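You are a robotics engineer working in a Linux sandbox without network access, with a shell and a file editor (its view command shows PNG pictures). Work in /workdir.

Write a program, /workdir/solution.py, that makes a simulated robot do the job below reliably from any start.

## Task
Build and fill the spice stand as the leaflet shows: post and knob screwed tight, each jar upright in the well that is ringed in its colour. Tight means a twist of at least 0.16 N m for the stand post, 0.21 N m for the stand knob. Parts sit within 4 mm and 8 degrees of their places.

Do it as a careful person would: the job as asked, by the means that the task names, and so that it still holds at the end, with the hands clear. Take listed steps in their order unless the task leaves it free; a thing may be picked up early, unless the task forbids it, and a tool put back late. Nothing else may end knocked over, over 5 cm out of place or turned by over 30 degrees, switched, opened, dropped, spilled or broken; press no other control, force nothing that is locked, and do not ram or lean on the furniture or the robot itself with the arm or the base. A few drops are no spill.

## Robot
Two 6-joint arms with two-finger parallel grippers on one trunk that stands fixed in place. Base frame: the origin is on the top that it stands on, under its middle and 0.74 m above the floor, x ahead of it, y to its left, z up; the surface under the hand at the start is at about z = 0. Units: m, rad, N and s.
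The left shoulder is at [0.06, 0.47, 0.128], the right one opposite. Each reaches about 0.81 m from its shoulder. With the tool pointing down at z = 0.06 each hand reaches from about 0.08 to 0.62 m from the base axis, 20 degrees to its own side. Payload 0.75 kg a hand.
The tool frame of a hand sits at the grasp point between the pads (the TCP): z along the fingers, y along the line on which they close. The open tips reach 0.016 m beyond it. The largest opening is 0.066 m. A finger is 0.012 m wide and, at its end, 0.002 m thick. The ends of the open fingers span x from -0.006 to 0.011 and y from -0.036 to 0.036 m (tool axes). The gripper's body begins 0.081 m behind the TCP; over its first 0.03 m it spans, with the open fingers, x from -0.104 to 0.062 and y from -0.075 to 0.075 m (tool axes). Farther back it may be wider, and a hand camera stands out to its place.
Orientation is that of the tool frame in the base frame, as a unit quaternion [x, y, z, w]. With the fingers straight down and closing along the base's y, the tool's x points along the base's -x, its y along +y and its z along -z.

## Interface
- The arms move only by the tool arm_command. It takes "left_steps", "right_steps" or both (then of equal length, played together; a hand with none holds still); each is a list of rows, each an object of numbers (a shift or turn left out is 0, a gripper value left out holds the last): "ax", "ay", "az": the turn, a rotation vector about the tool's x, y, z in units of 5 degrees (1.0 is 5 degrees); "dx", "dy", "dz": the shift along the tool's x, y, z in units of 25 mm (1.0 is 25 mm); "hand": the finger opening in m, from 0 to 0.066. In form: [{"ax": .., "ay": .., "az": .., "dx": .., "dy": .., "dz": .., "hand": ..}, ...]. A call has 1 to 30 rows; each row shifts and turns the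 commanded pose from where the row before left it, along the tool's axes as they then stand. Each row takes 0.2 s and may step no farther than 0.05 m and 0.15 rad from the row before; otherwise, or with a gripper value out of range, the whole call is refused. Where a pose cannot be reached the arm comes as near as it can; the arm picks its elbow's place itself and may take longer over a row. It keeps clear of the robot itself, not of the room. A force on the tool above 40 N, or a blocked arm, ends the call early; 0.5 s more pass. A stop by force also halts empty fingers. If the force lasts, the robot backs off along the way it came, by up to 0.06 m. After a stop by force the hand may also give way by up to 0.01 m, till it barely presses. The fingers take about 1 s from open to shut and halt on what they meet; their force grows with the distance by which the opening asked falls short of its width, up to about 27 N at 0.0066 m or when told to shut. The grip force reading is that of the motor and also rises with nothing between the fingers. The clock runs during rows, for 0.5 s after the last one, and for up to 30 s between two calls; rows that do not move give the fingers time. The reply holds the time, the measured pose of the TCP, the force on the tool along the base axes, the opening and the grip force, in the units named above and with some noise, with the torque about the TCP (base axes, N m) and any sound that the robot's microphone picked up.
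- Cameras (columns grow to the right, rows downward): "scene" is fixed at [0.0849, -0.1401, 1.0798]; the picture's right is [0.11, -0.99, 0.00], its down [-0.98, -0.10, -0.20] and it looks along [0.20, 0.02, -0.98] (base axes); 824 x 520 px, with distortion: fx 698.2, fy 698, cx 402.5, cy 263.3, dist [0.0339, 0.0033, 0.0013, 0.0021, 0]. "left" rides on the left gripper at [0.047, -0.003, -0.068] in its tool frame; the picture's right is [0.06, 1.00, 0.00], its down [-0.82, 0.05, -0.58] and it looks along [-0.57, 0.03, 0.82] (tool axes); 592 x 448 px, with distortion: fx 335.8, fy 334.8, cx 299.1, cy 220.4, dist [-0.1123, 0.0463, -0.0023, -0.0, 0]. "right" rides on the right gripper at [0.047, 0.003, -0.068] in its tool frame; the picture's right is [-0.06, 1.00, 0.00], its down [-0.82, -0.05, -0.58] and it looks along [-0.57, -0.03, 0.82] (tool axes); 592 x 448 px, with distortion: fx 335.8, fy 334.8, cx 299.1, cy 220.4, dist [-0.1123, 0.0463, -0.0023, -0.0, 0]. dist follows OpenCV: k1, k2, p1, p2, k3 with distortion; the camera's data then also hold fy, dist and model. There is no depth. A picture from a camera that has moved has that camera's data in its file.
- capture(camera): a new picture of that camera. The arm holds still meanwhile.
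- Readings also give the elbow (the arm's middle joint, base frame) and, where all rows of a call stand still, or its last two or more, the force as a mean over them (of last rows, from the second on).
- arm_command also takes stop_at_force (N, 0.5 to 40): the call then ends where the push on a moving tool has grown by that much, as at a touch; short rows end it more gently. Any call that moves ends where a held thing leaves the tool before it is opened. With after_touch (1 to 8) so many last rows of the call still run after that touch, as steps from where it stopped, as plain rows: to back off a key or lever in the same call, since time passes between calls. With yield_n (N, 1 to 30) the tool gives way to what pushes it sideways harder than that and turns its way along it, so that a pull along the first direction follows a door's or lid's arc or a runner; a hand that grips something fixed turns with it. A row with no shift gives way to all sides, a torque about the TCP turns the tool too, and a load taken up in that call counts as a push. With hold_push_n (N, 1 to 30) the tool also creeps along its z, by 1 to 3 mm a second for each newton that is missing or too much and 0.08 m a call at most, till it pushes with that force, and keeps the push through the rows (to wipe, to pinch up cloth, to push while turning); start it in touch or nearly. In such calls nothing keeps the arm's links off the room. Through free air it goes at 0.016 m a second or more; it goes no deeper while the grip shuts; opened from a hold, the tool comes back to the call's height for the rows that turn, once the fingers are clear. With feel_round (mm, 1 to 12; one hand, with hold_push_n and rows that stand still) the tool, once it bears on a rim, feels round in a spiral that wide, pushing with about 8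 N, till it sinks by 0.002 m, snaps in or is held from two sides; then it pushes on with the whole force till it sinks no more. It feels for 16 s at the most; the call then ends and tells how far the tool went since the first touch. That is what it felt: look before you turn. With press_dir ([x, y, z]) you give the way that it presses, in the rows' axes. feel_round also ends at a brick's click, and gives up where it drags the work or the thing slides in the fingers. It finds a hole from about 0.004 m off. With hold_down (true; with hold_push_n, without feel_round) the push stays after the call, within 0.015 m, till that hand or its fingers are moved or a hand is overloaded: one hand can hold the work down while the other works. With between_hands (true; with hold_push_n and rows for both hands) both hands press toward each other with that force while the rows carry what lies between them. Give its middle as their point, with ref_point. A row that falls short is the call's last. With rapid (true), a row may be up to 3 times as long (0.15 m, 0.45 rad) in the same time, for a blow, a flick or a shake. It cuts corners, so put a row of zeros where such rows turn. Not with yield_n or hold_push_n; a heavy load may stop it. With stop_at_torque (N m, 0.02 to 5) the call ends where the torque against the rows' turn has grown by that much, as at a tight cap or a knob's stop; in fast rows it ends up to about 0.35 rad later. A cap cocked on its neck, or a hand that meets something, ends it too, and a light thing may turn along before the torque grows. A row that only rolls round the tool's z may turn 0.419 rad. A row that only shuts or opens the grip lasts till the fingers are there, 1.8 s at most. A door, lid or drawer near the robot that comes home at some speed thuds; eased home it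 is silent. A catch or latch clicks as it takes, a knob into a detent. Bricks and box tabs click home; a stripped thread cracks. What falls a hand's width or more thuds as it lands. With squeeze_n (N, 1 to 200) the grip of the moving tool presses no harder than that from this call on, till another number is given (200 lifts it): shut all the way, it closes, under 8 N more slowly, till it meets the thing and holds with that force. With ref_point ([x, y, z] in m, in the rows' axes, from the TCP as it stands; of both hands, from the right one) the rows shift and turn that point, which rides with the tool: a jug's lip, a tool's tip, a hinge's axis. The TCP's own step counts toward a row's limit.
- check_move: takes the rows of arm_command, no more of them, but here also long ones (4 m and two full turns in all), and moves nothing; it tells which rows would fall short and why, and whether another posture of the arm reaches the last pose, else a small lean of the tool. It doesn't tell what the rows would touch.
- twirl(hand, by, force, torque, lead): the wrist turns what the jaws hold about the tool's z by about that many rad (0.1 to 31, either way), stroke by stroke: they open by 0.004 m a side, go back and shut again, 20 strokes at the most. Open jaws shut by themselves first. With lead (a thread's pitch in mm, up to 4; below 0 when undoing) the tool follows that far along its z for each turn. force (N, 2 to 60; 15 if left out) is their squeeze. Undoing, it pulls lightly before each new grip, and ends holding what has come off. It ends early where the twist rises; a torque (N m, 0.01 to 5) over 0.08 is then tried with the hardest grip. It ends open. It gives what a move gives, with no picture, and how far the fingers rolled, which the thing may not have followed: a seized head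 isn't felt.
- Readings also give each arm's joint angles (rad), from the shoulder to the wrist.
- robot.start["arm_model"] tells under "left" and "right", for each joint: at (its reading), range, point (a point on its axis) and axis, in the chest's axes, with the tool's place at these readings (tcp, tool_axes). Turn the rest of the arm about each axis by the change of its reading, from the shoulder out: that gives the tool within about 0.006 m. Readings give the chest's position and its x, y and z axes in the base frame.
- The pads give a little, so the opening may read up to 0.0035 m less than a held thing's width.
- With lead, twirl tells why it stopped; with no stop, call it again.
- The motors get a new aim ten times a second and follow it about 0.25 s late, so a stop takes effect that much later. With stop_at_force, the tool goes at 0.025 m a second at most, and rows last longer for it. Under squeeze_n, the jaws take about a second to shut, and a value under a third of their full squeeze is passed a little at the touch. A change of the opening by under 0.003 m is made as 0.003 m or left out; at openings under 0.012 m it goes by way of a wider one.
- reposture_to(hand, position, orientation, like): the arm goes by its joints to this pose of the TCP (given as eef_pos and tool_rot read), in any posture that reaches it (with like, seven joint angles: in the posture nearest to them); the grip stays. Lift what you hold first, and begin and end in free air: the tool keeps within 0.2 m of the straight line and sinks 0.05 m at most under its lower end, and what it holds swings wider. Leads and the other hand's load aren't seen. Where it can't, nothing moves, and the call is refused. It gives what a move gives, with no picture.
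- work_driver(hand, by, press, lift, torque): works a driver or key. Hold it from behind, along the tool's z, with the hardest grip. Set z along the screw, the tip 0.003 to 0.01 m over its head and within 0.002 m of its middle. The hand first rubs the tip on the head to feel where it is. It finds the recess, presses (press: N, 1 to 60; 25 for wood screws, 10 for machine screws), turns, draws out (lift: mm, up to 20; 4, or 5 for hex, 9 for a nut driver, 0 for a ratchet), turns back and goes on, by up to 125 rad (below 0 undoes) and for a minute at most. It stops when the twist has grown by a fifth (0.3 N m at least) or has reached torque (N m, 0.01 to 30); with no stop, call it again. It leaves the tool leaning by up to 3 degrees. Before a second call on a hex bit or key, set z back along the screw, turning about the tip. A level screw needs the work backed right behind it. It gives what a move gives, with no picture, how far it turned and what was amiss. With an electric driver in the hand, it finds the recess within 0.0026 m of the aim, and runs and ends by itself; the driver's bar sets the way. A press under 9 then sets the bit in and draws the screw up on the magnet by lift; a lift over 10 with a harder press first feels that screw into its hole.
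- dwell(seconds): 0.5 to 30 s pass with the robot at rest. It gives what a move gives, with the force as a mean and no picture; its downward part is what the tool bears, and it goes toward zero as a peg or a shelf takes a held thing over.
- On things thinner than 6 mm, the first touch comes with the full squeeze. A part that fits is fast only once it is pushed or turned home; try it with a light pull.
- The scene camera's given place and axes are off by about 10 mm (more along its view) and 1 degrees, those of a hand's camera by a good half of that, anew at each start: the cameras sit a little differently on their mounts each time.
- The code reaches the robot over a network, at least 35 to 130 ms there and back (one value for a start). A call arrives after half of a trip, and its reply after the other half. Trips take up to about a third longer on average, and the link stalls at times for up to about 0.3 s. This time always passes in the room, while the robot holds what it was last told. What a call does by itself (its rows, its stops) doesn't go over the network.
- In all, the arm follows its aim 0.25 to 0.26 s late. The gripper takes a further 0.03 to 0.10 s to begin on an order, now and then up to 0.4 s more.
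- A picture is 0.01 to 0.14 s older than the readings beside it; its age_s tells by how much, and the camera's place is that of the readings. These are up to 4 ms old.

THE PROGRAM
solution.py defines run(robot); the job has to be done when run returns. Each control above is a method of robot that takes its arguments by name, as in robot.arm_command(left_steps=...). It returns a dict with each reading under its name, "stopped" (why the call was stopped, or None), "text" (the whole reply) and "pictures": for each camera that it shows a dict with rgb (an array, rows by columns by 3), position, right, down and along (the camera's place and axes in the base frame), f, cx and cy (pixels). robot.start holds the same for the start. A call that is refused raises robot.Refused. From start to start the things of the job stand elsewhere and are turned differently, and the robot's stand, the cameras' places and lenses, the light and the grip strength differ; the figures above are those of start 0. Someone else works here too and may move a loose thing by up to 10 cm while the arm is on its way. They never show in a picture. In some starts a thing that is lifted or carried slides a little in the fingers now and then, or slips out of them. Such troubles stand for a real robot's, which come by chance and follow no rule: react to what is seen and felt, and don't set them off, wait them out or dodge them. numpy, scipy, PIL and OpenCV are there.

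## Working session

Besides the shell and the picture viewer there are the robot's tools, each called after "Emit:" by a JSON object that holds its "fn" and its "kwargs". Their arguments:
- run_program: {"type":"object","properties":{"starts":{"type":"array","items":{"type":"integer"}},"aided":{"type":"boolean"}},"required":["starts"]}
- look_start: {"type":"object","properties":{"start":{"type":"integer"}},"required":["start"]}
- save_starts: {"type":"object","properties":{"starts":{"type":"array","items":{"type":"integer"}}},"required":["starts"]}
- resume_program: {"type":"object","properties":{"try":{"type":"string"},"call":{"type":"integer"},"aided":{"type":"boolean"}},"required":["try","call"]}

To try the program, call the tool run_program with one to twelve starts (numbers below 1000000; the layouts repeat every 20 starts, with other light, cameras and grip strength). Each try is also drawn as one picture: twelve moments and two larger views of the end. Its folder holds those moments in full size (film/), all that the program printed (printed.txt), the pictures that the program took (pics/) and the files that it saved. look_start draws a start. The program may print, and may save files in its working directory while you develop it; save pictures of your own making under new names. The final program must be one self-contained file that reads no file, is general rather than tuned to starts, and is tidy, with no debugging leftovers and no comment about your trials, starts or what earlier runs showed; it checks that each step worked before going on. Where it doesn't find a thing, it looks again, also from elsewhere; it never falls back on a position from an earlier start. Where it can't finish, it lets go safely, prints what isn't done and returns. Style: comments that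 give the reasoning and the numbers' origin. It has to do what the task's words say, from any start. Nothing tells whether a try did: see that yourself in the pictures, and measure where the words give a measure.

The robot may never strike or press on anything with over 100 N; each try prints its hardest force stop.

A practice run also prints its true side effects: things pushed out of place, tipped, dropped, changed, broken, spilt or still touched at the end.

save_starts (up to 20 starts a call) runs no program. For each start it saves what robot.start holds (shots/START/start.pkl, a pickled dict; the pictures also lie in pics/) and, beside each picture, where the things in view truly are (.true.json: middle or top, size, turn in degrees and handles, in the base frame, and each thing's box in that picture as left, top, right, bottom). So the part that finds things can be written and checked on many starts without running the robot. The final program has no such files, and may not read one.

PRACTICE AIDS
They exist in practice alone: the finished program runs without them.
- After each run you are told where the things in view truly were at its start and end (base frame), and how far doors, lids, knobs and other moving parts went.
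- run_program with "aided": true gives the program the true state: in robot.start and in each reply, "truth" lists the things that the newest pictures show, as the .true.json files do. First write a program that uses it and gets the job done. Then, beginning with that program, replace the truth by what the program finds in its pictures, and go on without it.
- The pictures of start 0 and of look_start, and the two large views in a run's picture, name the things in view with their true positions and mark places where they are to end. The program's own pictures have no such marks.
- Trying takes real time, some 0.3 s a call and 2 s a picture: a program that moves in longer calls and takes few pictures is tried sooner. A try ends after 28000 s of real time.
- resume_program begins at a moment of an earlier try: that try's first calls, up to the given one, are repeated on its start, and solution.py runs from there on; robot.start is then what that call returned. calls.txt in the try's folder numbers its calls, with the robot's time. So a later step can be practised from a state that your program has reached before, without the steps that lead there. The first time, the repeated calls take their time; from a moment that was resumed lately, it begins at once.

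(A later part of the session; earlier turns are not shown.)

```bash
cd /workdir && cat src/c_vision.py
```

```text
# ---------------------------------------------------------------------------------------------
# Finding and measuring parts in pictures

class View:
    """One picture. `pose` is the camera's, with x to the right, y down and z along the view."""

    def __init__(self, picture):
        self.lens = {k: picture[k] for k in ("f", "fy", "cx", "cy", "dist")}
        self.rgb = cv2.GaussianBlur(picture["rgb"].astype(np.float32), (0, 0), 0.6)
        u, _, v = np.linalg.svd(np.array([picture[k] for k in ("right", "down", "along")]).T)
        self.pose = pose(u @ v, picture["position"])

    def project(self, points):
        """Pixels of points given in the camera's frame; those far out of view land outside."""
        depth = np.maximum(points[..., 2], 1e-3)
        x, y = np.clip(points[..., 0] / depth, -2, 2), np.clip(points[..., 1] / depth, -2, 2)
        k1, k2, p1, p2, k3 = self.lens["dist"]
        r = x * x + y * y
        gain = 1 + r * (k1 + r * (k2 + r * k3))
        u = x * gain + 2 * p1 * x * y + p2 * (r + 2 * x * x)
        v = y * gain + p1 * (r + 2 * y * y) + 2 * p2 * x * y
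        return np.stack([self.lens["cx"] + self.lens["f"] * u,
                         self.lens["cy"] + self.lens["fy"] * v], axis=-1)

    def pixels(self, points):
        return self.project(apply(inverse(self.pose), points))

    def colours(self, pixels, image=None):
        """The picture at these pixels (rows by columns by 2); NaN where nothing can be seen."""
        return cv2.remap(self.rgb if image is None else image, pixels.astype(np.float32), None,
                         cv2.INTER_LINEAR, borderValue=(np.nan,) * 4)

    def blank(self, points):
        """Blot out the convex thing with these corners, so that its edges mislead no fit."""
        mask = np.zeros(self.rgb.shape[:2], np.uint8)
        hull = cv2.convexHull(self.pixels(points).round().astype(np.int32))
        cv2.fillConvexPoly(mask, hull, 1)
        self.rgb[cv2.dilate(mask, np.ones((5, 5), np.uint8)) > 0] = np.nan


def edge_pixels(view, to_camera, points, along, inward):
    """Where edge points fall in the picture, and the normals there, away from the paint."""
    at = view.project(to_camera(points))
    along = unit(view.project(to_camera(points + 1e-4 * along)) - at)
    normal = np.stack([-along[..., 1], along[..., 0]], axis=-1)
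    inward = view.project(to_camera(points + 1e-3 * inward)) - at
    return at, normal * -np.sign((normal * inward).sum(-1, keepdims=True))


def nearest_edges(view, at, normal, reach, paints, behind):
    """Look up to `reach` pixels along each normal for a step with the right paint on its inner
    side. Gives each step's offset, its merit (0 to 1), and whether that place was in sight."""
    s = np.arange(-reach - 2.5, reach + 2.6, 0.5)
    line = at[:, None] + s[:, None] * normal[:, None]
    across = (normal[:, ::-1] * (1, -1))[:, None]
    rgb = sum(view.colours(line + k * across) for k in (-1, 0, 1)) / 3
    step = np.nan_to_num(np.linalg.norm(rgb[:, 4:] - rgb[:, :-4], axis=2))[:, 2:-2]
    before, here, after = step[:, :-2], step[:, 1:-1], step[:, 2:]
    inner, outer, s = rgb[:, 1:-9], rgb[:, 9:-1], s[5:-5]
    # A step of a tenth of the brightness is a full edge: grain stays below a third of that.
    contrast = np.minimum(here / (0.05 * np.linalg.norm(inner + outer, axis=2) + 4), 1)
    merit = ((here > before) & (here >= after)) * contrast ** 2 * likeness(inner, paints[:, None])
    if behind is not None:
        merit *= np.sqrt(likeness(outer, behind))
    merit = np.nan_to_num(merit)
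    best = np.arange(len(at)), (merit * np.exp(-0.5 * (s / reach) ** 2)).argmax(axis=1)
    vertex = (before - after)[best] / ((before - 2 * here + after)[best] - 1e-6)
    in_sight = np.isfinite(rgb[:, len(s) // 2 + 2:len(s) // 2 + 9, 0]).all(axis=1)
    return s[best[1]] + 0.25 * vertex, merit[best], in_sight


class Fit:
    """A model's pose in a picture: how many of its edge points were met within a pixel, which
    share of those in sight that is, and the covariance of the pose in the model's own frame."""

    def __init__(self, T, hits=0, share=0.0, covariance=None):
        self.pose, self.hits, self.share, self.covariance = T, hits, share, covariance


def fit_edges(view, model, guess, spread, reaches=(6, 4, 2.5, 1.5)):
    """Draw the model's edges onto the picture's. `spread` tells how far, in the model's frame,
    each of the six pose values may be from the guess."""
    start, spread, x = inverse(view.pose) @ guess, np.array(spread, float), np.zeros(6)
    for reach in reaches:
        T = start @ from_vector(x)
        points, along, inward, paints = model.edges(inverse(T)[:3, 3])
        at, normal = edge_pixels(view, lambda p: apply(T, p), points, along, inward)
        offset, merit, in_sight = nearest_edges(view, at, normal, reach, paints, model.behind)
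        met = merit > 0.15
        if met.sum() < 12:
            return Fit(guess)
        points, normal, seen = points[met], normal[met], (at + offset[:, None] * normal)[met]

        def misses(x):
            return ((view.project(apply(start @ from_vector(x), points)) - seen) * normal).sum(1)

        miss = misses(x)
        slope = np.array([misses(x + 1e-5 * e) - miss for e in np.eye(6)]).T / 1e-5
        change = np.zeros(6)
        for width in (reach, reach / 2, reach / 3, reach / 4):
            # Neighbouring points share their errors, so each counts as good to 1 px only.
            weight = np.sqrt(merit[met]) / (1 + ((miss + slope @ change) / width) ** 2)
            knowledge = (slope.T * weight) @ slope + np.diag(spread ** -2)
            change = -np.linalg.solve(knowledge, (slope.T * weight) @ miss + x / spread ** 2)
        x = x + change
    hits = int((abs(misses(x)) < 1).sum())
    return Fit(guess @ from_vector(x), hits, hits / max(in_sight.sum(), hits, 1),
               np.linalg.inv(knowledge))


def find_fingers(view, gap, guess):
    """Fit the tool frame to the dark fingers. The camera may sit 15 mm off its given place."""
    fingers = Fingers(gap)
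    shifts = np.array(list(itertools.product(np.arange(-0.018, 0.019, 0.002), repeat=3)))
    T = inverse(view.pose) @ guess
    at, normal = edge_pixels(view, lambda p: apply(T, p + shifts[:, None]), *fingers.edges(None)[:3])
    light = np.log(view.rgb.sum(axis=2) + 30)
    # A grid step is about 7 px in the picture.
    steps = view.colours(at + 5 * normal, light) - view.colours(at - 5 * normal, light)
    ratings = np.clip(np.nan_to_num(steps), -0.5, 0.5).mean(axis=1)
    return max((fit_edges(view, fingers, guess @ shift(*s), [0.01] * 3 + [0.008] * 3, (9, 6, 3, 1.5))
                for s in shifts[np.argsort(-ratings)[:4]]), key=lambda f: f.hits)


def ring_candidates(top, colour, cell):
    """The likeliest middles (cell indices, merit) of a ring in a picture taken as from above."""
    off = np.nan_to_num(tint(top) - tint(PAINTS["wood"]))
    paint = tint(PAINTS[colour]) - tint(PAINTS["wood"])
    length = np.linalg.norm(paint)
    # A thin ring blurs into the wood round it: rate each pixel as a mixture of the two.
    along = off @ (paint / length)
    aside = (off ** 2).sum(-1) - along ** 2
    share = np.clip(along / length, 0, 1) * np.exp(-0.5 * aside / (0.025 + 0.15 * length) ** 2)
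    share = np.pad(share, 20)
    widened = cv2.dilate(share, np.ones((3, 3)))

    def moved(image, by):
        i, j = 20 + np.round(by[:2] / cell).astype(int)
        return image[i:i + top.shape[0], j:j + top.shape[1]]

    # In each direction the paint must be on the ring and neither inside nor outside it.
    merit = sum(np.clip(moved(widened, 0.0258 * d) - 0.1 - np.maximum(
        moved(share, 0.017 * d), moved(share, 0.034 * d)), 0, 0.3) for d in circle(16)) / 4.8
    merit = cv2.GaussianBlur(merit, (0, 0), 1)
    peaks = np.argwhere((merit == cv2.dilate(merit, np.ones((15, 15)))) & (merit > 0.2))
    return sorted(((p, merit[tuple(p)]) for p in peaks), key=lambda c: -c[1])[:4]


def find_plate(view, plate, height, region):
    """Search a region (x from, x to, y from, y to) for a level plate with its top at about this
    height. The vivid rings give the guess; all the rings give the fit."""
    cell = 0.002
    x, y = np.meshgrid(np.arange(*region[:2], cell), np.arange(*region[2:], cell), indexing="ij")
    top = view.colours(view.pixels(np.stack([x, y, 0 * x + height], axis=-1)))
    rings = [(complex(*plate.wells[c][:2]), complex(x[tuple(p)], y[tuple(p)]), merit)
             for c in plate.colours if c not in ("white", "black", "brown")
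             for p, merit in ring_candidates(top, c, cell)]
    guesses = {}
    for (well_a, seen_a, _), (well_b, seen_b, _) in itertools.combinations(rings, 2):
        turn = (seen_b - seen_a) / (well_b - well_a) if well_a != well_b else 0
        if 0.8 < abs(turn) < 1.25:
            middle = seen_a - turn * well_a
            agree = tuple(r for r in rings if abs(middle + turn * r[0] - r[1]) < 0.012)
            guesses[agree] = pose(rot_z(np.angle(turn)), (middle.real, middle.imag, height))
    fits = [Fit(None)]
    for agree in sorted(guesses, key=lambda g: -sum(r[2] ** 2 for r in g))[:3]:
        wells = np.array([(r[0].real, r[0].imag, 0) for r in agree])
        seen = view.pixels([(r[1].real, r[1].imag, height) for r in agree])

        def misses(v):
            drawn = view.pixels(apply(guesses[agree] @ from_vector(v), wells))
            return np.r_[(drawn - seen).ravel(), v[2] / 0.02, v[3:5] / 0.04]

        guess = guesses[agree] @ from_vector(least_squares(misses, np.zeros(6)).x)
        fits.append(fit_edges(view, plate, guess, [0.03] * 3 + [0.1] * 3, (8, 5, 3, 2, 1.5)))
    return max(fits, key=lambda f: f.hits)


def edge_maps(view, scale):
    """The picture at a smaller scale, and its edges (0 to 1) in eight directions, spread by a
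    pixel so that a guess which is half a grid step off still meets them."""
    small = cv2.resize(view.rgb, None, fx=scale, fy=scale, interpolation=cv2.INTER_AREA)
    light = np.log(small + 20)
    du, dv = (np.nan_to_num(cv2.Sobel(light, -1, *d)) / 4 for d in ((1, 0), (0, 1)))
    maps = []
    for c, s, _ in circle(16)[:8]:
        across = np.linalg.norm(c * du + s * dv, axis=2)
        along = np.linalg.norm(s * du - c * dv, axis=2)
        maps.append(cv2.dilate(np.clip((across - 2 * along - 0.03) / 0.12, 0, 1), np.ones((3, 3))))
    return small, np.array(maps)


def rate_guesses(view, part, feet, axes, step):
    """Rate (0 to 1) many guesses of a turned part's place and axis by their edges and paint."""
    to_camera = inverse(view.pose)
    feet, axes = apply(to_camera, feet), axes @ to_camera[:3, :3].T
    middles = feet + axes * part.height / 2
    distance = np.linalg.norm(middles, axis=1)
    scale = min(1.0, 2.2 * np.median(distance) / (step * view.lens["f"]))
    small, maps = edge_maps(view, scale)
    ratings = np.zeros(len(feet))
    in_view = (abs(view.project(middles) / view.rgb.shape[1::-1] - 0.5) < 0.6).all(axis=1)
    # The part looks the same from all round, so guesses seen at one elevation share one outline.
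    rise = -(middles * axes).sum(axis=1) / distance
    toward = unit(-middles - (rise * distance)[:, None] * axes)
    frames = np.stack([toward, np.cross(axes, toward), axes], axis=1)
    band = np.round(np.arcsin(np.clip(rise, -1, 1)) / (8 * DEG))
    for b in np.unique(band[in_view]):
        k = np.flatnonzero(in_view & (band == b))[:30000]
        eye = np.median(distance[k]) * rot_y(-b * 8 * DEG)[:, 0] + UP * part.height / 2

        def placed(points):
            return feet[k, None] + points @ frames[k]

        points, paints = part.patches(eye)
        if len(points) < 2:
            continue
        rgb = view.colours((view.project(placed(points)) + 0.5) * scale - 0.5, small)
        # A few unseen points are always counted, so that a sliver of a part can't rate well.
        paint = likeness(rgb, paints).sum(axis=1) / (np.isfinite(rgb[..., 0]).sum(axis=1) + 3)
        k, paint = k[paint > 0.2], paint[paint > 0.2]
        if len(k):
            at, normal = edge_pixels(view, placed, *part.edges(eye, 24)[:3])
            at = (at + 0.5) * scale - 0.5
            seen = np.isfinite(view.colours(at, small)[..., 0])
            u, v = np.clip(at.round(), 0, np.array(small.shape[1::-1]) - 1).astype(int).T
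            way = np.round(np.arctan2(normal[..., 1], normal[..., 0]) / (np.pi / 8)).astype(int)
            edges = (maps[way.T % 8, v, u].T * seen).sum(axis=1) / (seen.sum(axis=1) + 8)
            ratings[k] = edges * np.sqrt(paint)
    return ratings


def paint_seen(view, part, T):
    """How well the faces of a part at this pose match its paint, and which jar colour is nearest
    to them."""
    points, paints = part.patches(apply(inverse(T), view.pose[:3, 3]))
    rgb = view.colours(view.pixels(apply(T, points))[None])[0] if len(points) else np.zeros((0, 3))
    seen = np.isfinite(rgb[:, 0])
    if seen.sum() < 3:
        return 0.0, None
    nearest = max(JARS, key=lambda c: likeness(rgb[seen], PAINTS[c]).mean())
    return likeness(rgb[seen], paints[seen]).mean(), nearest


def find_turned(view, part, feet, axes, step, spread):
    """The best fit of a turned part among guesses that lie about `step` apart, or None."""
    ratings = rate_guesses(view, part, feet, axes, step)
    fits = []
    for _ in range(4):
        k = ratings.argmax()
        if ratings[k] < 0.15:
            break
        guess = pose(turn_onto(UP, axes[k]), feet[k])
        reach = max(3.0, step * view.lens["f"] / np.linalg.norm(feet[k] - view.pose[:3, 3]))
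        fit = fit_edges(view, part, guess, spread, (reach, reach / 2 + 1, 3, 2, 1.5))
        fit.paint, colour = paint_seen(view, part, fit.pose)
        if fit.hits >= 25 and fit.paint > 0.3 and JARS.get(colour if part in JARS.values() else None, part) is part:
            fits.append(fit)
            if fit.share > 0.75:
                break
        tops_apart = np.linalg.norm(feet - feet[k] + part.height * (axes - axes[k]), axis=1)
        ratings[np.maximum(np.linalg.norm(feet - feet[k], axis=1), tops_apart) < 2.1 * step] = 0
    return max(fits, key=lambda f: f.share * f.paint ** 0.5, default=None)
```

```bash
cd /workdir && cat src/d_linkage.py src/e_room.py
```

```text
# ---------------------------------------------------------------------------------------------
# The arms' geometry

class Linkage:
    """One arm's six joints: waist, shoulder, elbow, forearm roll, wrist pitch and wrist roll.
    The lengths and ranges are those of the robot's arm model."""
    UPPER, CRANK, FORE, HAND = 0.3, 0.05955, 0.3, 0.1997
    LOW = np.array([-2.9, -1.7, 0.0, -2.9, 0.25, -2.95])
    HIGH = np.array([2.9, 1.2, 2.9, 2.9, 2.15, 2.95])

    def __init__(self, shoulder):
        self.shoulder = np.array(shoulder)
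        self.offsets, self.sag = np.zeros(6), np.zeros(6)

    def links(self, q):
        """For rows of joint angles: the elbows, the wrists, and the axes of forearm and tool."""
        upper = Rotation.from_euler("ZY", q[:, :2])
        fore = upper * Rotation.from_euler("YZ", q[:, 2:4])
        tool = fore * Rotation.from_euler("YZ", q[:, 4:])
        elbow = self.shoulder + upper.as_matrix() @ (self.CRANK, 0, self.UPPER)
        fore = fore.as_matrix()
        return elbow, elbow + self.FORE * fore[:, :, 2], fore, tool.as_matrix()

    def tool(self, q):
        _, wrist, _, axes = self.links(q[None])
        return pose(axes[0], wrist[0] + self.HAND * axes[0, :, 2])

    def joints(self, T):
        """The joint angles, elbow up, for a tool pose; stretched out where it is too far."""
        wrist = T[:3, 3] - self.HAND * T[:3, 2] - self.shoulder
        far, upper = np.linalg.norm(wrist), np.hypot(self.UPPER, self.CRANK)
        crank = np.arctan2(self.CRANK, self.UPPER)
        bend = np.arccos(np.clip((far ** 2 - upper ** 2 - self.FORE ** 2)
                                 / (2 * upper * self.FORE), -1, 1))
        stoop = np.arccos(wrist[2] / far) - np.arctan2(self.FORE * np.sin(bend),
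                                                       upper + self.FORE * np.cos(bend))
        M = (rot_z(bearing(wrist)) @ rot_y(stoop + bend)).T @ T[:3, :3]
        return np.array([bearing(wrist), stoop - crank, bend + crank, np.arctan2(M[1, 2], M[0, 2]),
                         np.arccos(np.clip(M[2, 2], -1, 1)), np.arctan2(M[2, 1], -M[2, 0])])

    def error(self, q):
        """How far the joints truly are from these readings: each by a fixed offset, and by a
        sag that grows with the lever of the hand's weight about it."""
        elbow, wrist, fore, tool = (a[0] for a in self.links(q[None]))
        weight = wrist + 0.45 * self.HAND * tool[:, 2]
        level = rot_z(q[0])[:, 1]
        axes = np.array([UP, level, level, fore[:, 2], fore[:, 1], tool[:, 2]])
        levers = weight - np.array([self.shoulder, self.shoulder, elbow, wrist, wrist, wrist])
        return self.offsets + self.sag * (np.cross(levers, -UP) * axes).sum(axis=1)

    def true(self, reading):
        return reading + self.error(reading)

    def reading(self, q):
        return q - self.error(q - self.error(q))


def calibrate(linkage, mount, sightings, foot, foot_spread):
    """Set the linkage's errors from sightings of the foot: (joint readings, fit in the camera's
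    frame). `mount` is the camera's pose on the tool as fitted to the fingers. Gives the better
    mount and foot pose, and how far each sighting is from agreeing with the others."""
    # Offsets reach 4 degrees, sag 1 degree; the fingers fix the mount to 0.3 mm and 0.3 degrees.
    spread = np.r_[[0.01] * 3, [0.03] * 3, 1e-6, 0.03, 0.05, 0.15, 0.15, 1e-6,
                   [0.0004] * 3, [0.005] * 3,
                   foot_spread, foot_spread, 0.0002, 1e-6, 1e-6, 3 * foot_spread]
    # The model explains a sighting to about 0.5 mm and 0.15 degrees.
    scatter = np.diag(np.square([0.0005] * 3 + [0.0025] * 3))
    weights = [np.linalg.inv(np.linalg.cholesky(f.covariance + scatter)) for _, f in sightings]

    def misses(x):
        linkage.offsets, linkage.sag, on_tool, moved = np.split(x * spread, 4)
        to_foot, camera = inverse(foot @ from_vector(moved)), from_vector(on_tool) @ mount
        return np.array([w @ to_vector(to_foot @ linkage.tool(linkage.true(q)) @ camera @ f.pose)
                         for w, (q, f) in zip(weights, sightings)])

    x = least_squares(lambda x: np.r_[misses(x).ravel(), x], np.zeros(24), ftol=1e-4).x
    on_tool, moved = np.split(x * spread, 4)[2:]
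    return (from_vector(on_tool) @ mount, foot @ from_vector(moved),
            np.linalg.norm(misses(x), axis=1))


# ---------------------------------------------------------------------------------------------
# Keeping clear

def box(*spans):
    """Points at most 15 mm apart on the faces of a box with these spans in x, y and z."""
    points = np.array(list(itertools.product(
        *(np.linspace(a, b, 2 + int(abs(b - a) / 0.015)) for a, b in spans))))
    return points[(points[:, :, None] == np.array(spans)).any(axis=(1, 2))]


# The fingers' rail, the hand camera, the housing opposite it, and the wrist, in the tool frame.
GRIPPER_BODY = np.vstack([box((-0.027, 0.027), (-0.075, 0.075), (-0.110, -0.081)),
                          box((0.036, 0.065), (-0.014, 0.014), (-0.110, -0.070)),
                          box((-0.104, -0.045), (-0.026, 0.026), (-0.143, -0.099)),
                          skin_of([(0.04, -0.21, -0.14)])[::4]])


def hand_skin(gap, held=None, in_hand=None):
    """Points on the gripper at this opening and on the part that it holds, in the tool frame."""
    points = [GRIPPER_BODY]
    for side in (1, -1):
        points += [Fingers(gap).wedge(side),
                   box((-0.029, 0.029), (side * gap / 2, side * (gap / 2 + 0.029)), (-0.08, -0.066))]
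    return np.vstack(points + ([apply(in_hand, held.skin)] if held else []))


class Room:
    """Where the parts were last seen, and how near a hand would come to anything."""
    TRAY_FLOOR, TRAY_RIM = 0.004, 0.020

    def __init__(self, shoulders):
        self.places = {}
        # The camera's pole, with the room that the robot keeps round it, and the arms' bases.
        self.fixtures = [(np.eye(4), [(0.085, 0.0, 1.2)])]
        self.fixtures += [(shift(x, y), [(0.11, 0.0, 0.05), (0.08, 0.0, 0.19)])
                          for x, y, _ in shoulders]

    def clearance(self, points, floor, ignore=()):
        """For each row of points, their least distance from the things in the room."""
        # The work space begins at the trunk and ends at the back, where the leaflet leans.
        x, z = points[..., 0], points[..., 2]
        least = np.min([z - floor, x - 0.05, 0.9 * (0.51 + 0.45 * z - x)], axis=(0, -1))
        low, high = points.reshape(-1, 3).min(axis=0), points.reshape(-1, 3).max(axis=0)
        things = [(T, part.solids) for part, T in self.places.items() if part not in ignore]
        for T, solids in things + self.fixtures:
            for radius, bottom, top in solids:
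                ends = apply(T, [bottom * UP, top * UP])
                if ((ends.min(axis=0) - high).max() < radius + 0.04
                        and (low - ends.max(axis=0)).max() < radius + 0.04):
                    off = points - T[:3, 3]
                    up = off @ T[:3, 2]
                    out = np.sqrt(np.maximum((off * off).sum(axis=-1) - up ** 2, 0)) - radius
                    beyond = np.maximum(bottom - up, up - top)
                    distance = np.where((out > 0) & (beyond > 0), np.hypot(out, beyond),
                                        np.maximum(out, beyond))
                    least = np.minimum(least, distance.min(axis=-1))
        return least
```

```bash
cd /workdir && cat src/f_arm.py src/g_job.py
```

```text
# ---------------------------------------------------------------------------------------------
# Moving an arm

class Arm:
    """One arm, moved in true joint angles and true poses of the tool."""
    OPEN = 0.066
    REACH = 0.592   # Shoulder to wrist; nearer to the full 0.606 the joints no longer follow.
    MARGIN = 0.018  # Kept on fast moves, where the tool strays by up to 15 mm.

    def __init__(self, robot, side, linkage, room):
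        self.robot, self.side, self.linkage, self.room = robot, side, linkage, room
        self.read(robot.start)
        # Rows are steps from the commanded pose, so the program keeps track of it.
        self.command, self.command_known = self.reading, False
        self.learnt_lead = np.zeros((2, 6))
        self.given_mount = inverse(self.tool()) @ View(robot.start["pictures"][side]).pose
        self.mount = self.given_mount
        self.held, self.in_hand = None, None
        self.chance = np.random.default_rng(0)

    def read(self, reply):
        # The third reading is no joint, and the left arm's rolls count the other way round.
        signs = (-1, 1, 1, -1, 1, -1) if self.side == "left" else 1
        self.reading = np.delete(reply[self.side + "_joint angles"], 2) * signs
        self.gap = reply[self.side + "_finger_gap"]
        self.reply = reply

    def q(self):
        return self.linkage.true(self.reading)

    def tool(self):
        return self.linkage.tool(self.q())

    def look(self):
        """A picture from the hand's camera, at its true pose and with the fingers blotted out."""
        view = View(self.robot.capture(camera=self.side)["pictures"][self.side])
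        view.reading = self.linkage.joints(view.pose @ inverse(self.given_mount))
        view.tool = self.linkage.tool(self.linkage.true(view.reading))
        view.pose = view.tool @ self.mount
        view.whole = view.rgb.copy()
        for side in (1, -1):
            view.blank(apply(view.tool, Fingers(self.gap).wedge(side)))
        return view

    def clearance(self, q, skin=None, floor=Room.TRAY_RIM, ignore=(), stretch=0.0):
        """For rows of joint angles, how near the hand and forearm come to anything; negative
        too where the posture is out of the arm's range by more than `stretch`."""
        q = np.atleast_2d(q)
        skin = hand_skin(self.gap, self.held, self.in_hand) if skin is None else skin
        elbow, wrist, _, axes = self.linkage.links(q)
        hand = (wrist + Linkage.HAND * axes[:, :, 2])[:, None] + skin @ axes.transpose(0, 2, 1)
        forearm = wrist[:, None] + np.linspace(0, 0.3, 4)[:, None] * (elbow - wrist)[:, None]
        least = np.minimum(self.room.clearance(hand, floor, ignore),
                           self.room.clearance(forearm, floor) - 0.03)
        return np.where(self.slack(q) >= -stretch, least, -1.0)

    def slack(self, q):
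        """For rows of joint angles, how far they are inside the arm's range, about in m."""
        q = np.atleast_2d(q)
        elbow, wrist, _, _ = self.linkage.links(q)
        # A wall may stand close beside the shoulder: the elbow doesn't swing out past it.
        return np.min([0.2 * np.minimum(q - Linkage.LOW, Linkage.HIGH - q).min(axis=1),
                       self.REACH - np.linalg.norm(wrist - self.linkage.shoulder, axis=1),
                       abs(self.linkage.shoulder[1]) + 0.05 - abs(elbow[:, 1])], axis=0)

    @staticmethod
    def sweep(a, b):
        """About how far the hand's farthest corner travels between two postures."""
        return np.linalg.norm((b - a) * (0.5, 0.5, 0.4, 0.2, 0.22, 0.11), axis=-1)

    def between(self, a, b, step):
        return np.linspace(a, b, 2 + int(self.sweep(a, b) / step))[1:]

    def line(self, start, end, step):
        """Joint angles along the straight line between two poses of the tool."""
        way = to_vector(inverse(start) @ end)
        n = 1 + int(max(np.linalg.norm(way[:3]), 0.15 * np.linalg.norm(way[3:])) / step)
        return np.array([self.linkage.joints(blend(start, end, (i + 1) / n)) for i in range(n)])

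    def route(self, goal):
        """The corners of a clear way to a posture: straight, or over one or two chance points."""
        start, skin = self.q(), hand_skin(self.gap, self.held, self.in_hand)
        stretch = max(0.0, 0.002 - self.slack([start, goal]).min())
        ends = self.clearance([start, goal], skin, stretch=stretch)

        def clear(a, b):
            q = self.between(a, b, 0.012)
            # The margin may be as small as it is at either end, and grows away from there.
            need = np.minimum(ends[0] + 0.3 * self.sweep(start, q), ends[1] + 0.3 * self.sweep(q, goal))
            return (self.clearance(q, skin, stretch=stretch) >= np.minimum(need - 0.002, self.MARGIN)).all()

        if clear(start, goal):
            return [goal]
        firsts, lasts, ways = [], [], []
        for attempt in range(600):
            T = self.linkage.tool(start + self.chance.choice([0, 0, 0.3, 0.5, 0.7, 1, 1]) * (goal - start))
            aside = self.chance.normal(size=3) * (0.03 + attempt / 4000)
            via = self.linkage.joints(shift(aside[0], aside[1], 1.5 * abs(aside[2])) @ T)
            if self.clearance(via, skin)[0] < self.MARGIN:
                continue
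            first, last = clear(start, via), clear(via, goal)
            if first and last:
                ways.append([via])
            elif first:
                ways += [[via, other] for other in lasts[-3:] if clear(via, other)]
                firsts.append(via)
            elif last:
                ways += [[other, via] for other in firsts[-3:] if clear(other, via)]
                lasts.append(via)
            if len(ways) >= 4:
                break
        if not ways:
            raise Trouble(f"the {self.side} arm found no clear way")
        return min(ways, key=lambda w: self.sweep(np.array([start] + w), np.array(w + [goal])).sum()) + [goal]

    def send(self, rows, **options):
        """Play rows; tells why they were stopped, or None."""
        for i in range(0, len(rows), 30):
            self.read(self.robot.arm_command(**{self.side + "_steps": rows[i:i + 30]}, **options))
            if self.reply["stopped"] or "out of reach" in self.reply["text"]:
                self.lose_command()
                return self.reply["stopped"] or "out of reach"
        return None

    def lose_command(self):
        """The robot has changed the commanded pose by itself, to near the measured one."""
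        self.command, self.command_known = self.reading, False

    def fix_command(self):
        """Command the present pose outright. Only in free air."""
        T = self.linkage.tool(self.command)
        self.read(self.robot.reposture_to(
            hand=self.side, position=T[:3, 3].tolist(), like=self.reply[self.side + "_joint angles"],
            orientation=Rotation.from_matrix(T[:3, :3]).as_quat().tolist()))
        self.command_known = True

    def lead(self, q):
        """How far friction leaves each joint short of its command when it has turned backward
        (first row) or forward. Measured by moving to and fro; the shoulder's grows with the
        arm's reach. What is left over scatters by 0.003 rad."""
        wrist = self.linkage.links(q[None])[1][0] - self.linkage.shoulder
        reach = np.hypot(wrist[0], wrist[1])
        return self.learnt_lead + [[-0.003, 0.001 - 0.097 * reach, -0.015, -0.003, -0.005, -0.003],
                                   [0.003, 0.010 - 0.030 * reach, 0.003, 0.003, 0.005, 0.003]]

    def rows_to(self, command):
        """Rows that take the commanded pose to that of these joint angles."""
        start, end = self.linkage.tool(self.command), self.linkage.tool(command)
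        way = to_vector(inverse(start) @ end)
        n = 1 + int(max(np.linalg.norm(way[:3]) / 0.048, np.linalg.norm(way[3:]) / 0.145))
        self.command, rows = command, []
        for i in range(n):
            move = blend(start, end, i / n)[:3, :3].T @ (end[:3, 3] - start[:3, 3]) / n
            rows.append(dict(zip(("dx", "dy", "dz", "ax", "ay", "az"),
                                 np.r_[move / 0.025, way[3:] / n / (5 * DEG)].tolist())))
        return rows

    def follow(self, path, free=True, **options):
        """Lead the joints through these angles, a row each. `free` says that nothing is touched
        on the way, so that what the joints fall short by is their friction."""
        at, way, rows = self.reading, np.zeros(6), []
        for q in path:
            aim = self.linkage.reading(q)
            moves = abs(aim - at) > 0.0015  # One step of the encoders.
            way = np.where(moves, np.sign(aim - at), way)
            at = np.where(moves, aim, at)
            back, forward = self.lead(aim)
            rows += self.rows_to(np.where(moves, aim + np.where(way > 0, forward, back), self.command))
        stopped = self.send(rows, **options)
        if free and not stopped:
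            self.learnt_lead += np.clip(at - self.reading, -0.01, 0.01) * [way < 0, way > 0]
        return stopped

    def travel(self, T):
        """Go to a pose by a clear way."""
        for corner in self.route(self.linkage.joints(T)):
            self.learnt_lead *= 0.3
            stopped = self.follow(self.between(self.q(), corner, 0.035))
            if stopped:
                raise Trouble(f"the {self.side} arm was stopped on its way: {stopped}")
            if not self.command_known and self.clearance(self.q())[0] > 0.025:
                self.fix_command()

    def slide(self, T, step=0.006, **options):
        """Go slowly along a straight line."""
        return self.follow(self.line(self.tool(), T, step), **options)

    def settle(self, T, within=0.001, point=(0, 0, 0), tries=8):
        """Nudge the joints till a point of the tool is this near to its place, seen from above."""
        q = self.linkage.joints(T)
        for i in range(tries):
            now = self.tool()
            off = apply(now, point) - apply(T, point)
            if (max(np.hypot(off[0], off[1]), abs(off[2]) / 2) < within
                    and np.linalg.norm(to_vector(inverse(T) @ now)[3:]) < 15 * within):
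                STAT.append(i)
                return True
            self.follow([q])
        STAT.append(99)
        return False

    def grip(self, gap, **options):
        self.send([{"hand": gap}, {}], **options)


LOG, STAT = [], []

# ---------------------------------------------------------------------------------------------
# The job

class Job:
    def __init__(self, robot):
        self.robot = robot
        shoulders = {"left": (0.06, 0.47, 0.128), "right": (0.06, -0.47, 0.128)}
        self.room = Room(shoulders.values())
        self.places = self.room.places
        self.arms = [Arm(robot, side, Linkage(at), self.room) for side, at in shoulders.items()]
        self.scene_fix = np.eye(4)

    def park(self, arm):
        x, y, _ = arm.linkage.shoulder
        arm.travel(pose(facing(0), (x + 0.19, y, 0.27)))

    def scene(self):
        view = View(self.robot.capture(camera="scene")["pictures"]["scene"])
        view.pose = self.scene_fix @ view.pose
        return view

    def viewpoint(self, arm, target, heading, slant, distance):
        """The tool's pose from which its camera sees the target just short of the fingertips,
        looking toward `heading` and `slant` from the vertical."""
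        axes = facing(heading, slant - 27 * DEG)
        sight = rot_z(heading) @ (np.sin(slant), 0, -np.cos(slant))
        return pose(axes, target - distance * sight - axes @ arm.mount[:3, 3])

    def calibrate(self, arm, foot_spread):
        foot = self.places[FOOT]
        outward = bearing(foot[:3, 3] - arm.linkage.shoulder)
        options = [self.viewpoint(arm, foot[:3, 3], outward + turn * DEG, slant * DEG, distance)
                   for turn in range(-150, 151, 25) for slant in (10, 22, 34, 46, 58) for distance in (0.23, 0.29, 0.35)]
        q = np.array([arm.linkage.joints(T) for T in options])
        q = q[(arm.clearance(q) > 0.05) & (np.array([T[2, 3] for T in options]) > 0.15)]
        chosen = [q[arm.sweep(q, np.median(q, axis=0)).argmin()]]
        while len(chosen) < 9:
            chosen.append(q[np.min([arm.sweep(q, c) for c in chosen], axis=0).argmax()])
        views, mounts = [], []
        while chosen:
            arm.travel(arm.linkage.tool(chosen.pop(int(arm.sweep(np.array(chosen), arm.q()).argmin()))))
            views.append(arm.look())
            mounts.append(to_vector(inverse(arm.linkage.tool(arm.reading)) @ views[-1].pose))
        steady = copy.copy(views[0])
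        steady.rgb, steady.pose = np.mean([v.whole for v in views], axis=0), arm.given_mount
        fingers = find_fingers(steady, arm.gap, np.eye(4))
        mount = inverse(fingers.pose) @ arm.given_mount
        arm.given_mount = from_vector(np.mean(mounts, axis=0))
        sightings = []
        for view in views:
            reading = arm.linkage.joints(view.pose @ inverse(arm.given_mount))
            view.rgb, view.pose = view.whole, arm.linkage.tool(reading) @ mount
            x, y = foot[:2, 3]
            fit = find_plate(view, FOOT, FOOT.height, (x - 0.18, x + 0.18, y - 0.18, y + 0.18))
            if fit.hits > 120:
                fit.pose = inverse(view.pose) @ fit.pose
                sightings.append((reading, fit))
        arm.mount, self.places[FOOT], misses = calibrate(arm.linkage, mount, sightings, foot, foot_spread)
        print(arm.side, len(q), fingers.hits, [f.hits for _, f in sightings], misses.round(1), (arm.linkage.offsets / DEG).round(1), to_vector(self.places[FOOT]).round(4))

    def begin(self):
        for arm in self.arms:
            self.park(arm)
        view = self.scene()
        seen = find_plate(view, FOOT, FOOT.height, (0.1, 0.6, -0.4, 0.4)).pose
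        self.places[FOOT] = pose(rot_z(bearing(seen[:, 0])), (*seen[:2, 3], FOOT.height))
        for arm, spread in zip(self.arms[::-1], (0.02, 0.003)):
            self.calibrate(arm, spread)
            self.park(arm)
        self.scene_fix = shift(*(self.places[FOOT] - seen)[:3, 3])
        view.pose = self.scene_fix @ view.pose
        tier = find_plate(view, TIER, 0.024, (0.1, 0.6, -0.7, 0.0)).pose
        self.places[TIER] = pose(rot_z(bearing(tier[:, 0])), (*tier[:2, 3], 0.024))
        feet, axes = standing((0.1, 0.55, -0.65, 0.55), 0.004, 0.004)
        for part in list(JARS.values()) + [POST, KNOB]:
            keep = self.room.clearance(feet[:, None] + 0.01 * UP, -1) > 0.005
            fit = find_turned(view, part, feet[keep], axes[keep], 0.004, [.01, .01, .001, .001, .001, 1e-6])
            if fit:
                self.places[part] = fit.pose
            print(part.name, fit and fit.pose[:3, 3].round(3), fit and round(fit.share, 2))


def standing(region, height, step):
    x, y = np.meshgrid(np.arange(*region[:2], step), np.arange(*region[2:], step))
    feet = np.c_[x.ravel(), y.ravel(), np.full(x.size, height)]
    return feet, 0 * feet + UP
```

```bash
cd /workdir && cat spy.py; echo ------; cat prim.py | sed -n '1,400p'; echo -----; tail -n 80 x3.py; echo ----; cat dbg.py
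```

```text
import pickle
def tru(job,name):
    return [t for t in job.truth.values() if name in t['name']][0]
class Spy:
    def __init__(s,robot): s.robot=robot; s.start=robot.start; s.Refused=robot.Refused; s.truth={}; s.note(robot.start); s.n=0
    def note(s,r):
        for t in r.get('truth',[]): s.truth[t['name']]=t
    def __getattr__(s,n):
        def f(**k):
            r=getattr(s.robot,n)(**k); s.note(r); s.n+=1
            odd=[l for l in r.get('text','').split('\n') if not l.startswith(('time_s','left_','right_','chest','left joints','right joints','head pan'))]
            if odd and n!='capture': print('  call',s.n,n,odd)
            return r
        return f
    def of(s,name): return [t for k,t in s.truth.items() if name in k][0]
------
import pickle
def tru(job,name):
    return [t for t in job.truth.values() if name in t['name']][0]
class Spy:
    def __init__(s,robot): s.robot=robot; s.start=robot.start; s.Refused=robot.Refused; s.truth={}; s.note(robot.start); s.n=0
    def note(s,r):
        for t in r.get('truth',[]): s.truth[t['name']]=t
    def __getattr__(s,n):
        def f(**k):
            r=getattr(s.robot,n)(**k); s.note(r); s.n+=1
            odd=[l for l in r.get('text','').split('\n') if not l.startswith(('time_s','left_','right_','chest','left joints','right joints','head pan'))]
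            if odd and n!='capture': print('  call',s.n,n,odd)
            return r
        return f
    def of(s,name): return [t for k,t in s.truth.items() if name in k][0]
def grip_pose(height,tilt,pad):
    R=facing(0,tilt); return inverse(pose(R,height*UP-R@pad))
def spins(arm,part,T,in_hand,gap,rise,ignore,n=24):
    out=[]; skin=hand_skin(gap)
    for a in np.arange(n)*2*np.pi/n:
        tool=T@pose(rot_z(a))@inverse(in_hand)
        q=np.array([arm.linkage.joints(shift(z=z)@tool) for z in np.linspace(0,rise,5)])
        c=arm.clearance(q,skin,0.004,ignore).min()
        if c>0.003: out.append((min(c,0.02)-0.004*abs(q[0,5]),tool,c))
    return sorted(out,key=lambda o:-o[0])
def upright(T): return shift(*T[:3,3])
def see(job,arm,part,spread=(.006,.006,.003,.006,.006,1e-6),reach=(14,8,4,2,1.5)):
    v=arm.look(); f=fit_edges(v,part,job.places[part],spread,reach)
    print('  see',part.name,f.hits,round(f.share,2),(to_vector(inverse(job.places[part])@f.pose)*1000).round(1))
    job.places[part]=f.pose; return v
def inhand(arm,v=None,spread=(.004,.004,.004,.05,.05,1e-6)):
    v=v or arm.look(); part=arm.held
    mid=shift(z=apply(inverse(arm.in_hand),[0,0,0])[2])
    f=fit_edges(v,part,v.tool@arm.in_hand,spread,(14,8,4,2,1.5)); new=inverse(v.tool)@f.pose
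    print('  inhand',f.hits,round(f.share,2),(to_vector(inverse(arm.in_hand)@new)*1000).round(1),'origin in tool',(new[:3,3]*1000).round(1),'axis',new[:3,2].round(3)); arm.in_hand=new; return v
def state(arm,tag,robot,name=None):
    r=arm.reply; T=arm.tool()@(arm.in_hand if arm.held else np.eye(4))
    print(tag,'t',r['time_s'],'at',(T[:3,3]*1000).round(1),'F',r[arm.side+'_contact_force'],'M',r[arm.side+'_ft_torque'],'gap',arm.gap,r[arm.side+'_grasp_force'],r['stopped'])
    if name:
        robot.capture(camera=arm.side); print('     truth',{k:v for k,v in robot.of(name).items() if k in('centre','yaw','tilt')},{k:v for k,v in robot.of('foot').items() if k in('centre','yaw')})
def pick(job,arm,part,g,gap,rise=0.05,**sq):
    _,T,c=spins(arm,part,upright(job.places[part]),g,gap,rise,[part])[0]; R=pose(T[:3,:3]@g[:3,:3])
    arm.grip(gap); arm.travel(shift(z=rise)@T); see(job,arm,part)
    for z in (0.03,0.0):
        T=shift(*job.places[part][:3,3])@R@inverse(g); arm.slide(shift(z=z)@T); arm.settle(shift(z=z)@T); see(job,arm,part,reach=(8,4,2,1.5))
    T=shift(*job.places[part][:3,3])@R@inverse(g); arm.settle(T)
    arm.grip(0.0,**sq); arm.held,arm.in_hand=part,inverse(arm.tool())@job.places.pop(part); state(arm,'gripped',None)
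    arm.slide(shift(z=0.03)@arm.tool(),free=False); inhand(arm)
def hover(job,arm,plate,at,z,n=3):
    part=arm.held
    _,T,c=spins(arm,part,shift(*apply(job.places[plate],at)),arm.in_hand,arm.gap+0.01,0.04,[plate])[0]
    arm.travel(shift(z=0.025)@T)
    for h in [z]*n+[None]:
        v=inhand(arm); v.blank(apply(v.tool@arm.in_hand,part.skin))
        f=fit_edges(v,plate,job.places[plate],[.004]*3+[.008]*3,(12,6,3,1.5)); print('  plate',f.hits,round(f.share,2),(to_vector(inverse(job.places[plate])@f.pose)*1000).round(1)); job.places[plate]=f.pose
        now=v.tool@arm.in_hand; goal=pose(turn_onto(now[:3,2],f.pose[:3,2])@now[:3,:3],apply(f.pose,at))
        print('  off',((now[:3,3]-goal[:3,3])*1000).round(1),round(np.arccos(now[:3,2]@f.pose[:3,2])/DEG,1))
        T=goal@inverse(arm.in_hand)
        if h is None: return T
        arm.slide(shift(z=h)@T); arm.settle(shift(z=h)@T,0.0007,arm.in_hand[:3,3])
def twirl(arm,robot,name,**k):
    arm.read(robot.twirl(hand=arm.side,**k)); arm.lose_command(); print('   ',{a:b for a,b in arm.reply.items() if not a.startswith(('left','right','chest','text','truth','head'))}); state(arm,'twirl',robot,name)
-----
import pickle
def tru(job,name):
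    return [t for t in job.truth.values() if name in t['name']][0]
class Spy:
    def __init__(s,robot): s.robot=robot; s.start=robot.start; s.Refused=robot.Refused; s.truth={}; s.note(robot.start); s.n=0
    def note(s,r):
        for t in r.get('truth',[]): s.truth[t['name']]=t
    def __getattr__(s,n):
        def f(**k):
            r=getattr(s.robot,n)(**k); s.note(r); s.n+=1
            odd=[l for l in r.get('text','').split('\n') if not l.startswith(('time_s','left_','right_','chest','left joints','right joints','head pan'))]
            if odd and n!='capture': print('  call',s.n,n,odd)
            return r
        return f
    def of(s,name): return [t for k,t in s.truth.items() if name in k][0]
def grip_pose(height,tilt,pad):
    R=facing(0,tilt); return inverse(pose(R,height*UP-R@pad))
def spins(arm,part,T,in_hand,gap,rise,ignore,n=24):
    out=[]; skin=hand_skin(gap)
    for a in np.arange(n)*2*np.pi/n:
        tool=T@pose(rot_z(a))@inverse(in_hand)
        q=np.array([arm.linkage.joints(shift(z=z)@tool) for z in np.linspace(0,rise,5)])
        c=arm.clearance(q,skin,0.004,ignore).min()
        if c>0.003: out.append((min(c,0.02)-0.004*abs(q[0,5]),tool,c))
    return sorted(out,key=lambda o:-o[0])
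def upright(T): return shift(*T[:3,3])
def see(job,arm,part,spread=(.006,.006,.003,.006,.006,1e-6),reach=(14,8,4,2,1.5)):
    v=arm.look(); f=fit_edges(v,part,job.places[part],spread,reach)
    print('  see',part.name,f.hits,round(f.share,2),(to_vector(inverse(job.places[part])@f.pose)*1000).round(1))
    job.places[part]=f.pose; return v
def inhand(arm,v=None,spread=(.004,.004,.004,.05,.05,1e-6)):
    v=v or arm.look(); part=arm.held
    mid=shift(z=apply(inverse(arm.in_hand),[0,0,0])[2])
    f=fit_edges(v,part,v.tool@arm.in_hand,spread,(14,8,4,2,1.5)); new=inverse(v.tool)@f.pose
    print('  inhand',f.hits,round(f.share,2),(to_vector(inverse(arm.in_hand)@new)*1000).round(1),'origin in tool',(new[:3,3]*1000).round(1),'axis',new[:3,2].round(3)); arm.in_hand=new; return v
def state(arm,tag,robot,name=None):
    r=arm.reply; T=arm.tool()@(arm.in_hand if arm.held else np.eye(4))
    print(tag,'t',r['time_s'],'at',(T[:3,3]*1000).round(1),'F',r[arm.side+'_contact_force'],'M',r[arm.side+'_ft_torque'],'gap',arm.gap,r[arm.side+'_grasp_force'],r['stopped'])
    if name:
        robot.capture(camera=arm.side); print('     truth',{k:v for k,v in robot.of(name).items() if k in('centre','yaw','tilt')},{k:v for k,v in robot.of('foot').items() if k in('centre','yaw')})
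def pick(job,arm,part,g,gap,rise=0.05,**sq):
    _,T,c=spins(arm,part,upright(job.places[part]),g,gap,rise,[part])[0]; R=pose(T[:3,:3]@g[:3,:3])
    arm.grip(gap); arm.travel(shift(z=rise)@T); see(job,arm,part)
    for z in (0.03,0.0):
        T=shift(*job.places[part][:3,3])@R@inverse(g); arm.slide(shift(z=z)@T); arm.settle(shift(z=z)@T); see(job,arm,part,reach=(8,4,2,1.5))
    T=shift(*job.places[part][:3,3])@R@inverse(g); arm.settle(T)
    arm.grip(0.0,**sq); arm.held,arm.in_hand=part,inverse(arm.tool())@job.places.pop(part); state(arm,'gripped',None)
    arm.slide(shift(z=0.03)@arm.tool(),free=False); inhand(arm)
def hover(job,arm,plate,at,z,n=3):
    part=arm.held
    _,T,c=spins(arm,part,shift(*apply(job.places[plate],at)),arm.in_hand,arm.gap+0.01,0.04,[plate])[0]
    arm.travel(shift(z=0.025)@T)
    for h in [z]*n+[None]:
        v=inhand(arm); v.blank(apply(v.tool@arm.in_hand,part.skin))
        f=fit_edges(v,plate,job.places[plate],[.004]*3+[.008]*3,(12,6,3,1.5)); print('  plate',f.hits,round(f.share,2),(to_vector(inverse(job.places[plate])@f.pose)*1000).round(1)); job.places[plate]=f.pose
        now=v.tool@arm.in_hand; goal=pose(turn_onto(now[:3,2],f.pose[:3,2])@now[:3,:3],apply(f.pose,at))
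        print('  off',((now[:3,3]-goal[:3,3])*1000).round(1),round(np.arccos(now[:3,2]@f.pose[:3,2])/DEG,1))
        T=goal@inverse(arm.in_hand)
        if h is None: return T
        arm.slide(shift(z=h)@T); arm.settle(shift(z=h)@T,0.0007,arm.in_hand[:3,3])
def twirl(arm,robot,name,**k):
    arm.read(robot.twirl(hand=arm.side,**k)); arm.lose_command(); print('   ',{a:b for a,b in arm.reply.items() if not a.startswith(('left','right','chest','text','truth','head'))}); state(arm,'twirl',robot,name)
def run(robot):
    np.set_printoptions(precision=4, suppress=True, linewidth=200)
    robot=Spy(robot); job=Job(robot); job.begin(); arm=job.arms[1]
    pick(job,arm,POST,grip_pose(0.103,0,np.array([0,0,0.0])),0.066)
    T=hover(job,arm,FOOT,np.array([0,0,0.016]),0.005)
    state(arm,'hover',robot,'post')
    for z in (0.002,-0.001,-0.004,-0.007,-0.010,-0.013):
        arm.slide(shift(z=z)@T,free=False); state(arm,f'down {z}',robot,'post')
    pickle.dump(job.places[FOOT],open('foot.pkl','wb'))
    twirl(arm,robot,'post',by=3.0,force=20,lead=1.25,torque=0.2)
    twirl(arm,robot,'post',by=6.0,force=20,lead=1.25,torque=0.2)
    twirl(arm,robot,'post',by=31,force=20,lead=1.25,torque=0.2)
    twirl(arm,robot,'post',by=31,force=20,lead=1.25,torque=0.2)
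    arm.held=None; arm.grip(0.066); arm.slide(shift(z=0.05)@arm.tool()); state(arm,'end',robot,'post')
----
import pickle, json, time, sys, glob
from lib import *
np.set_printoptions(precision=4, suppress=True, linewidth=200)
def M(ims,c,out,sc=0.75,rot=True):
    ims=[cv2.resize(np.ascontiguousarray((i[::-1,::-1] if rot else i)[:,:,::-1]),None,fx=sc,fy=sc,interpolation=cv2.INTER_AREA if sc<1 else cv2.INTER_CUBIC) for i in ims]
    while len(ims)%c: ims.append(ims[0]*0)
    cv2.imwrite(out,np.vstack([np.hstack(ims[i:i+c]) for i in range(0,len(ims),c)]))
def draw(im,v,model,T,col=(0,255,255),sc=1):
    P=model.edges(apply(inverse(T),v.pose[:3,3]))[0]
    for q in v.pixels(apply(T,P)): cv2.circle(im,tuple(((q+.5)*sc-.5).round().astype(int).tolist()),1,col,-1)
def big(rgb,sc=2): return cv2.resize(rgb,None,fx=sc,fy=sc,interpolation=cv2.INTER_CUBIC)
def loadpic(path):
    d=json.load(open(path[:-4]+'.json')); d['rgb']=cv2.imread(path)[:,:,::-1].copy(); return d
def readpose(r,h): return pose(Rotation.from_quat(r[h+'_tool_rot']).as_matrix(),r[h+'_eef_pos'])
def grid(x0,x1,y0,y1,z,step):
    x,y=np.meshgrid(np.arange(x0,x1,step),np.arange(y0,y1,step)); F=np.c_[x.ravel(),y.ravel(),0*x.ravel()+z]; return F,0*F+UP
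```

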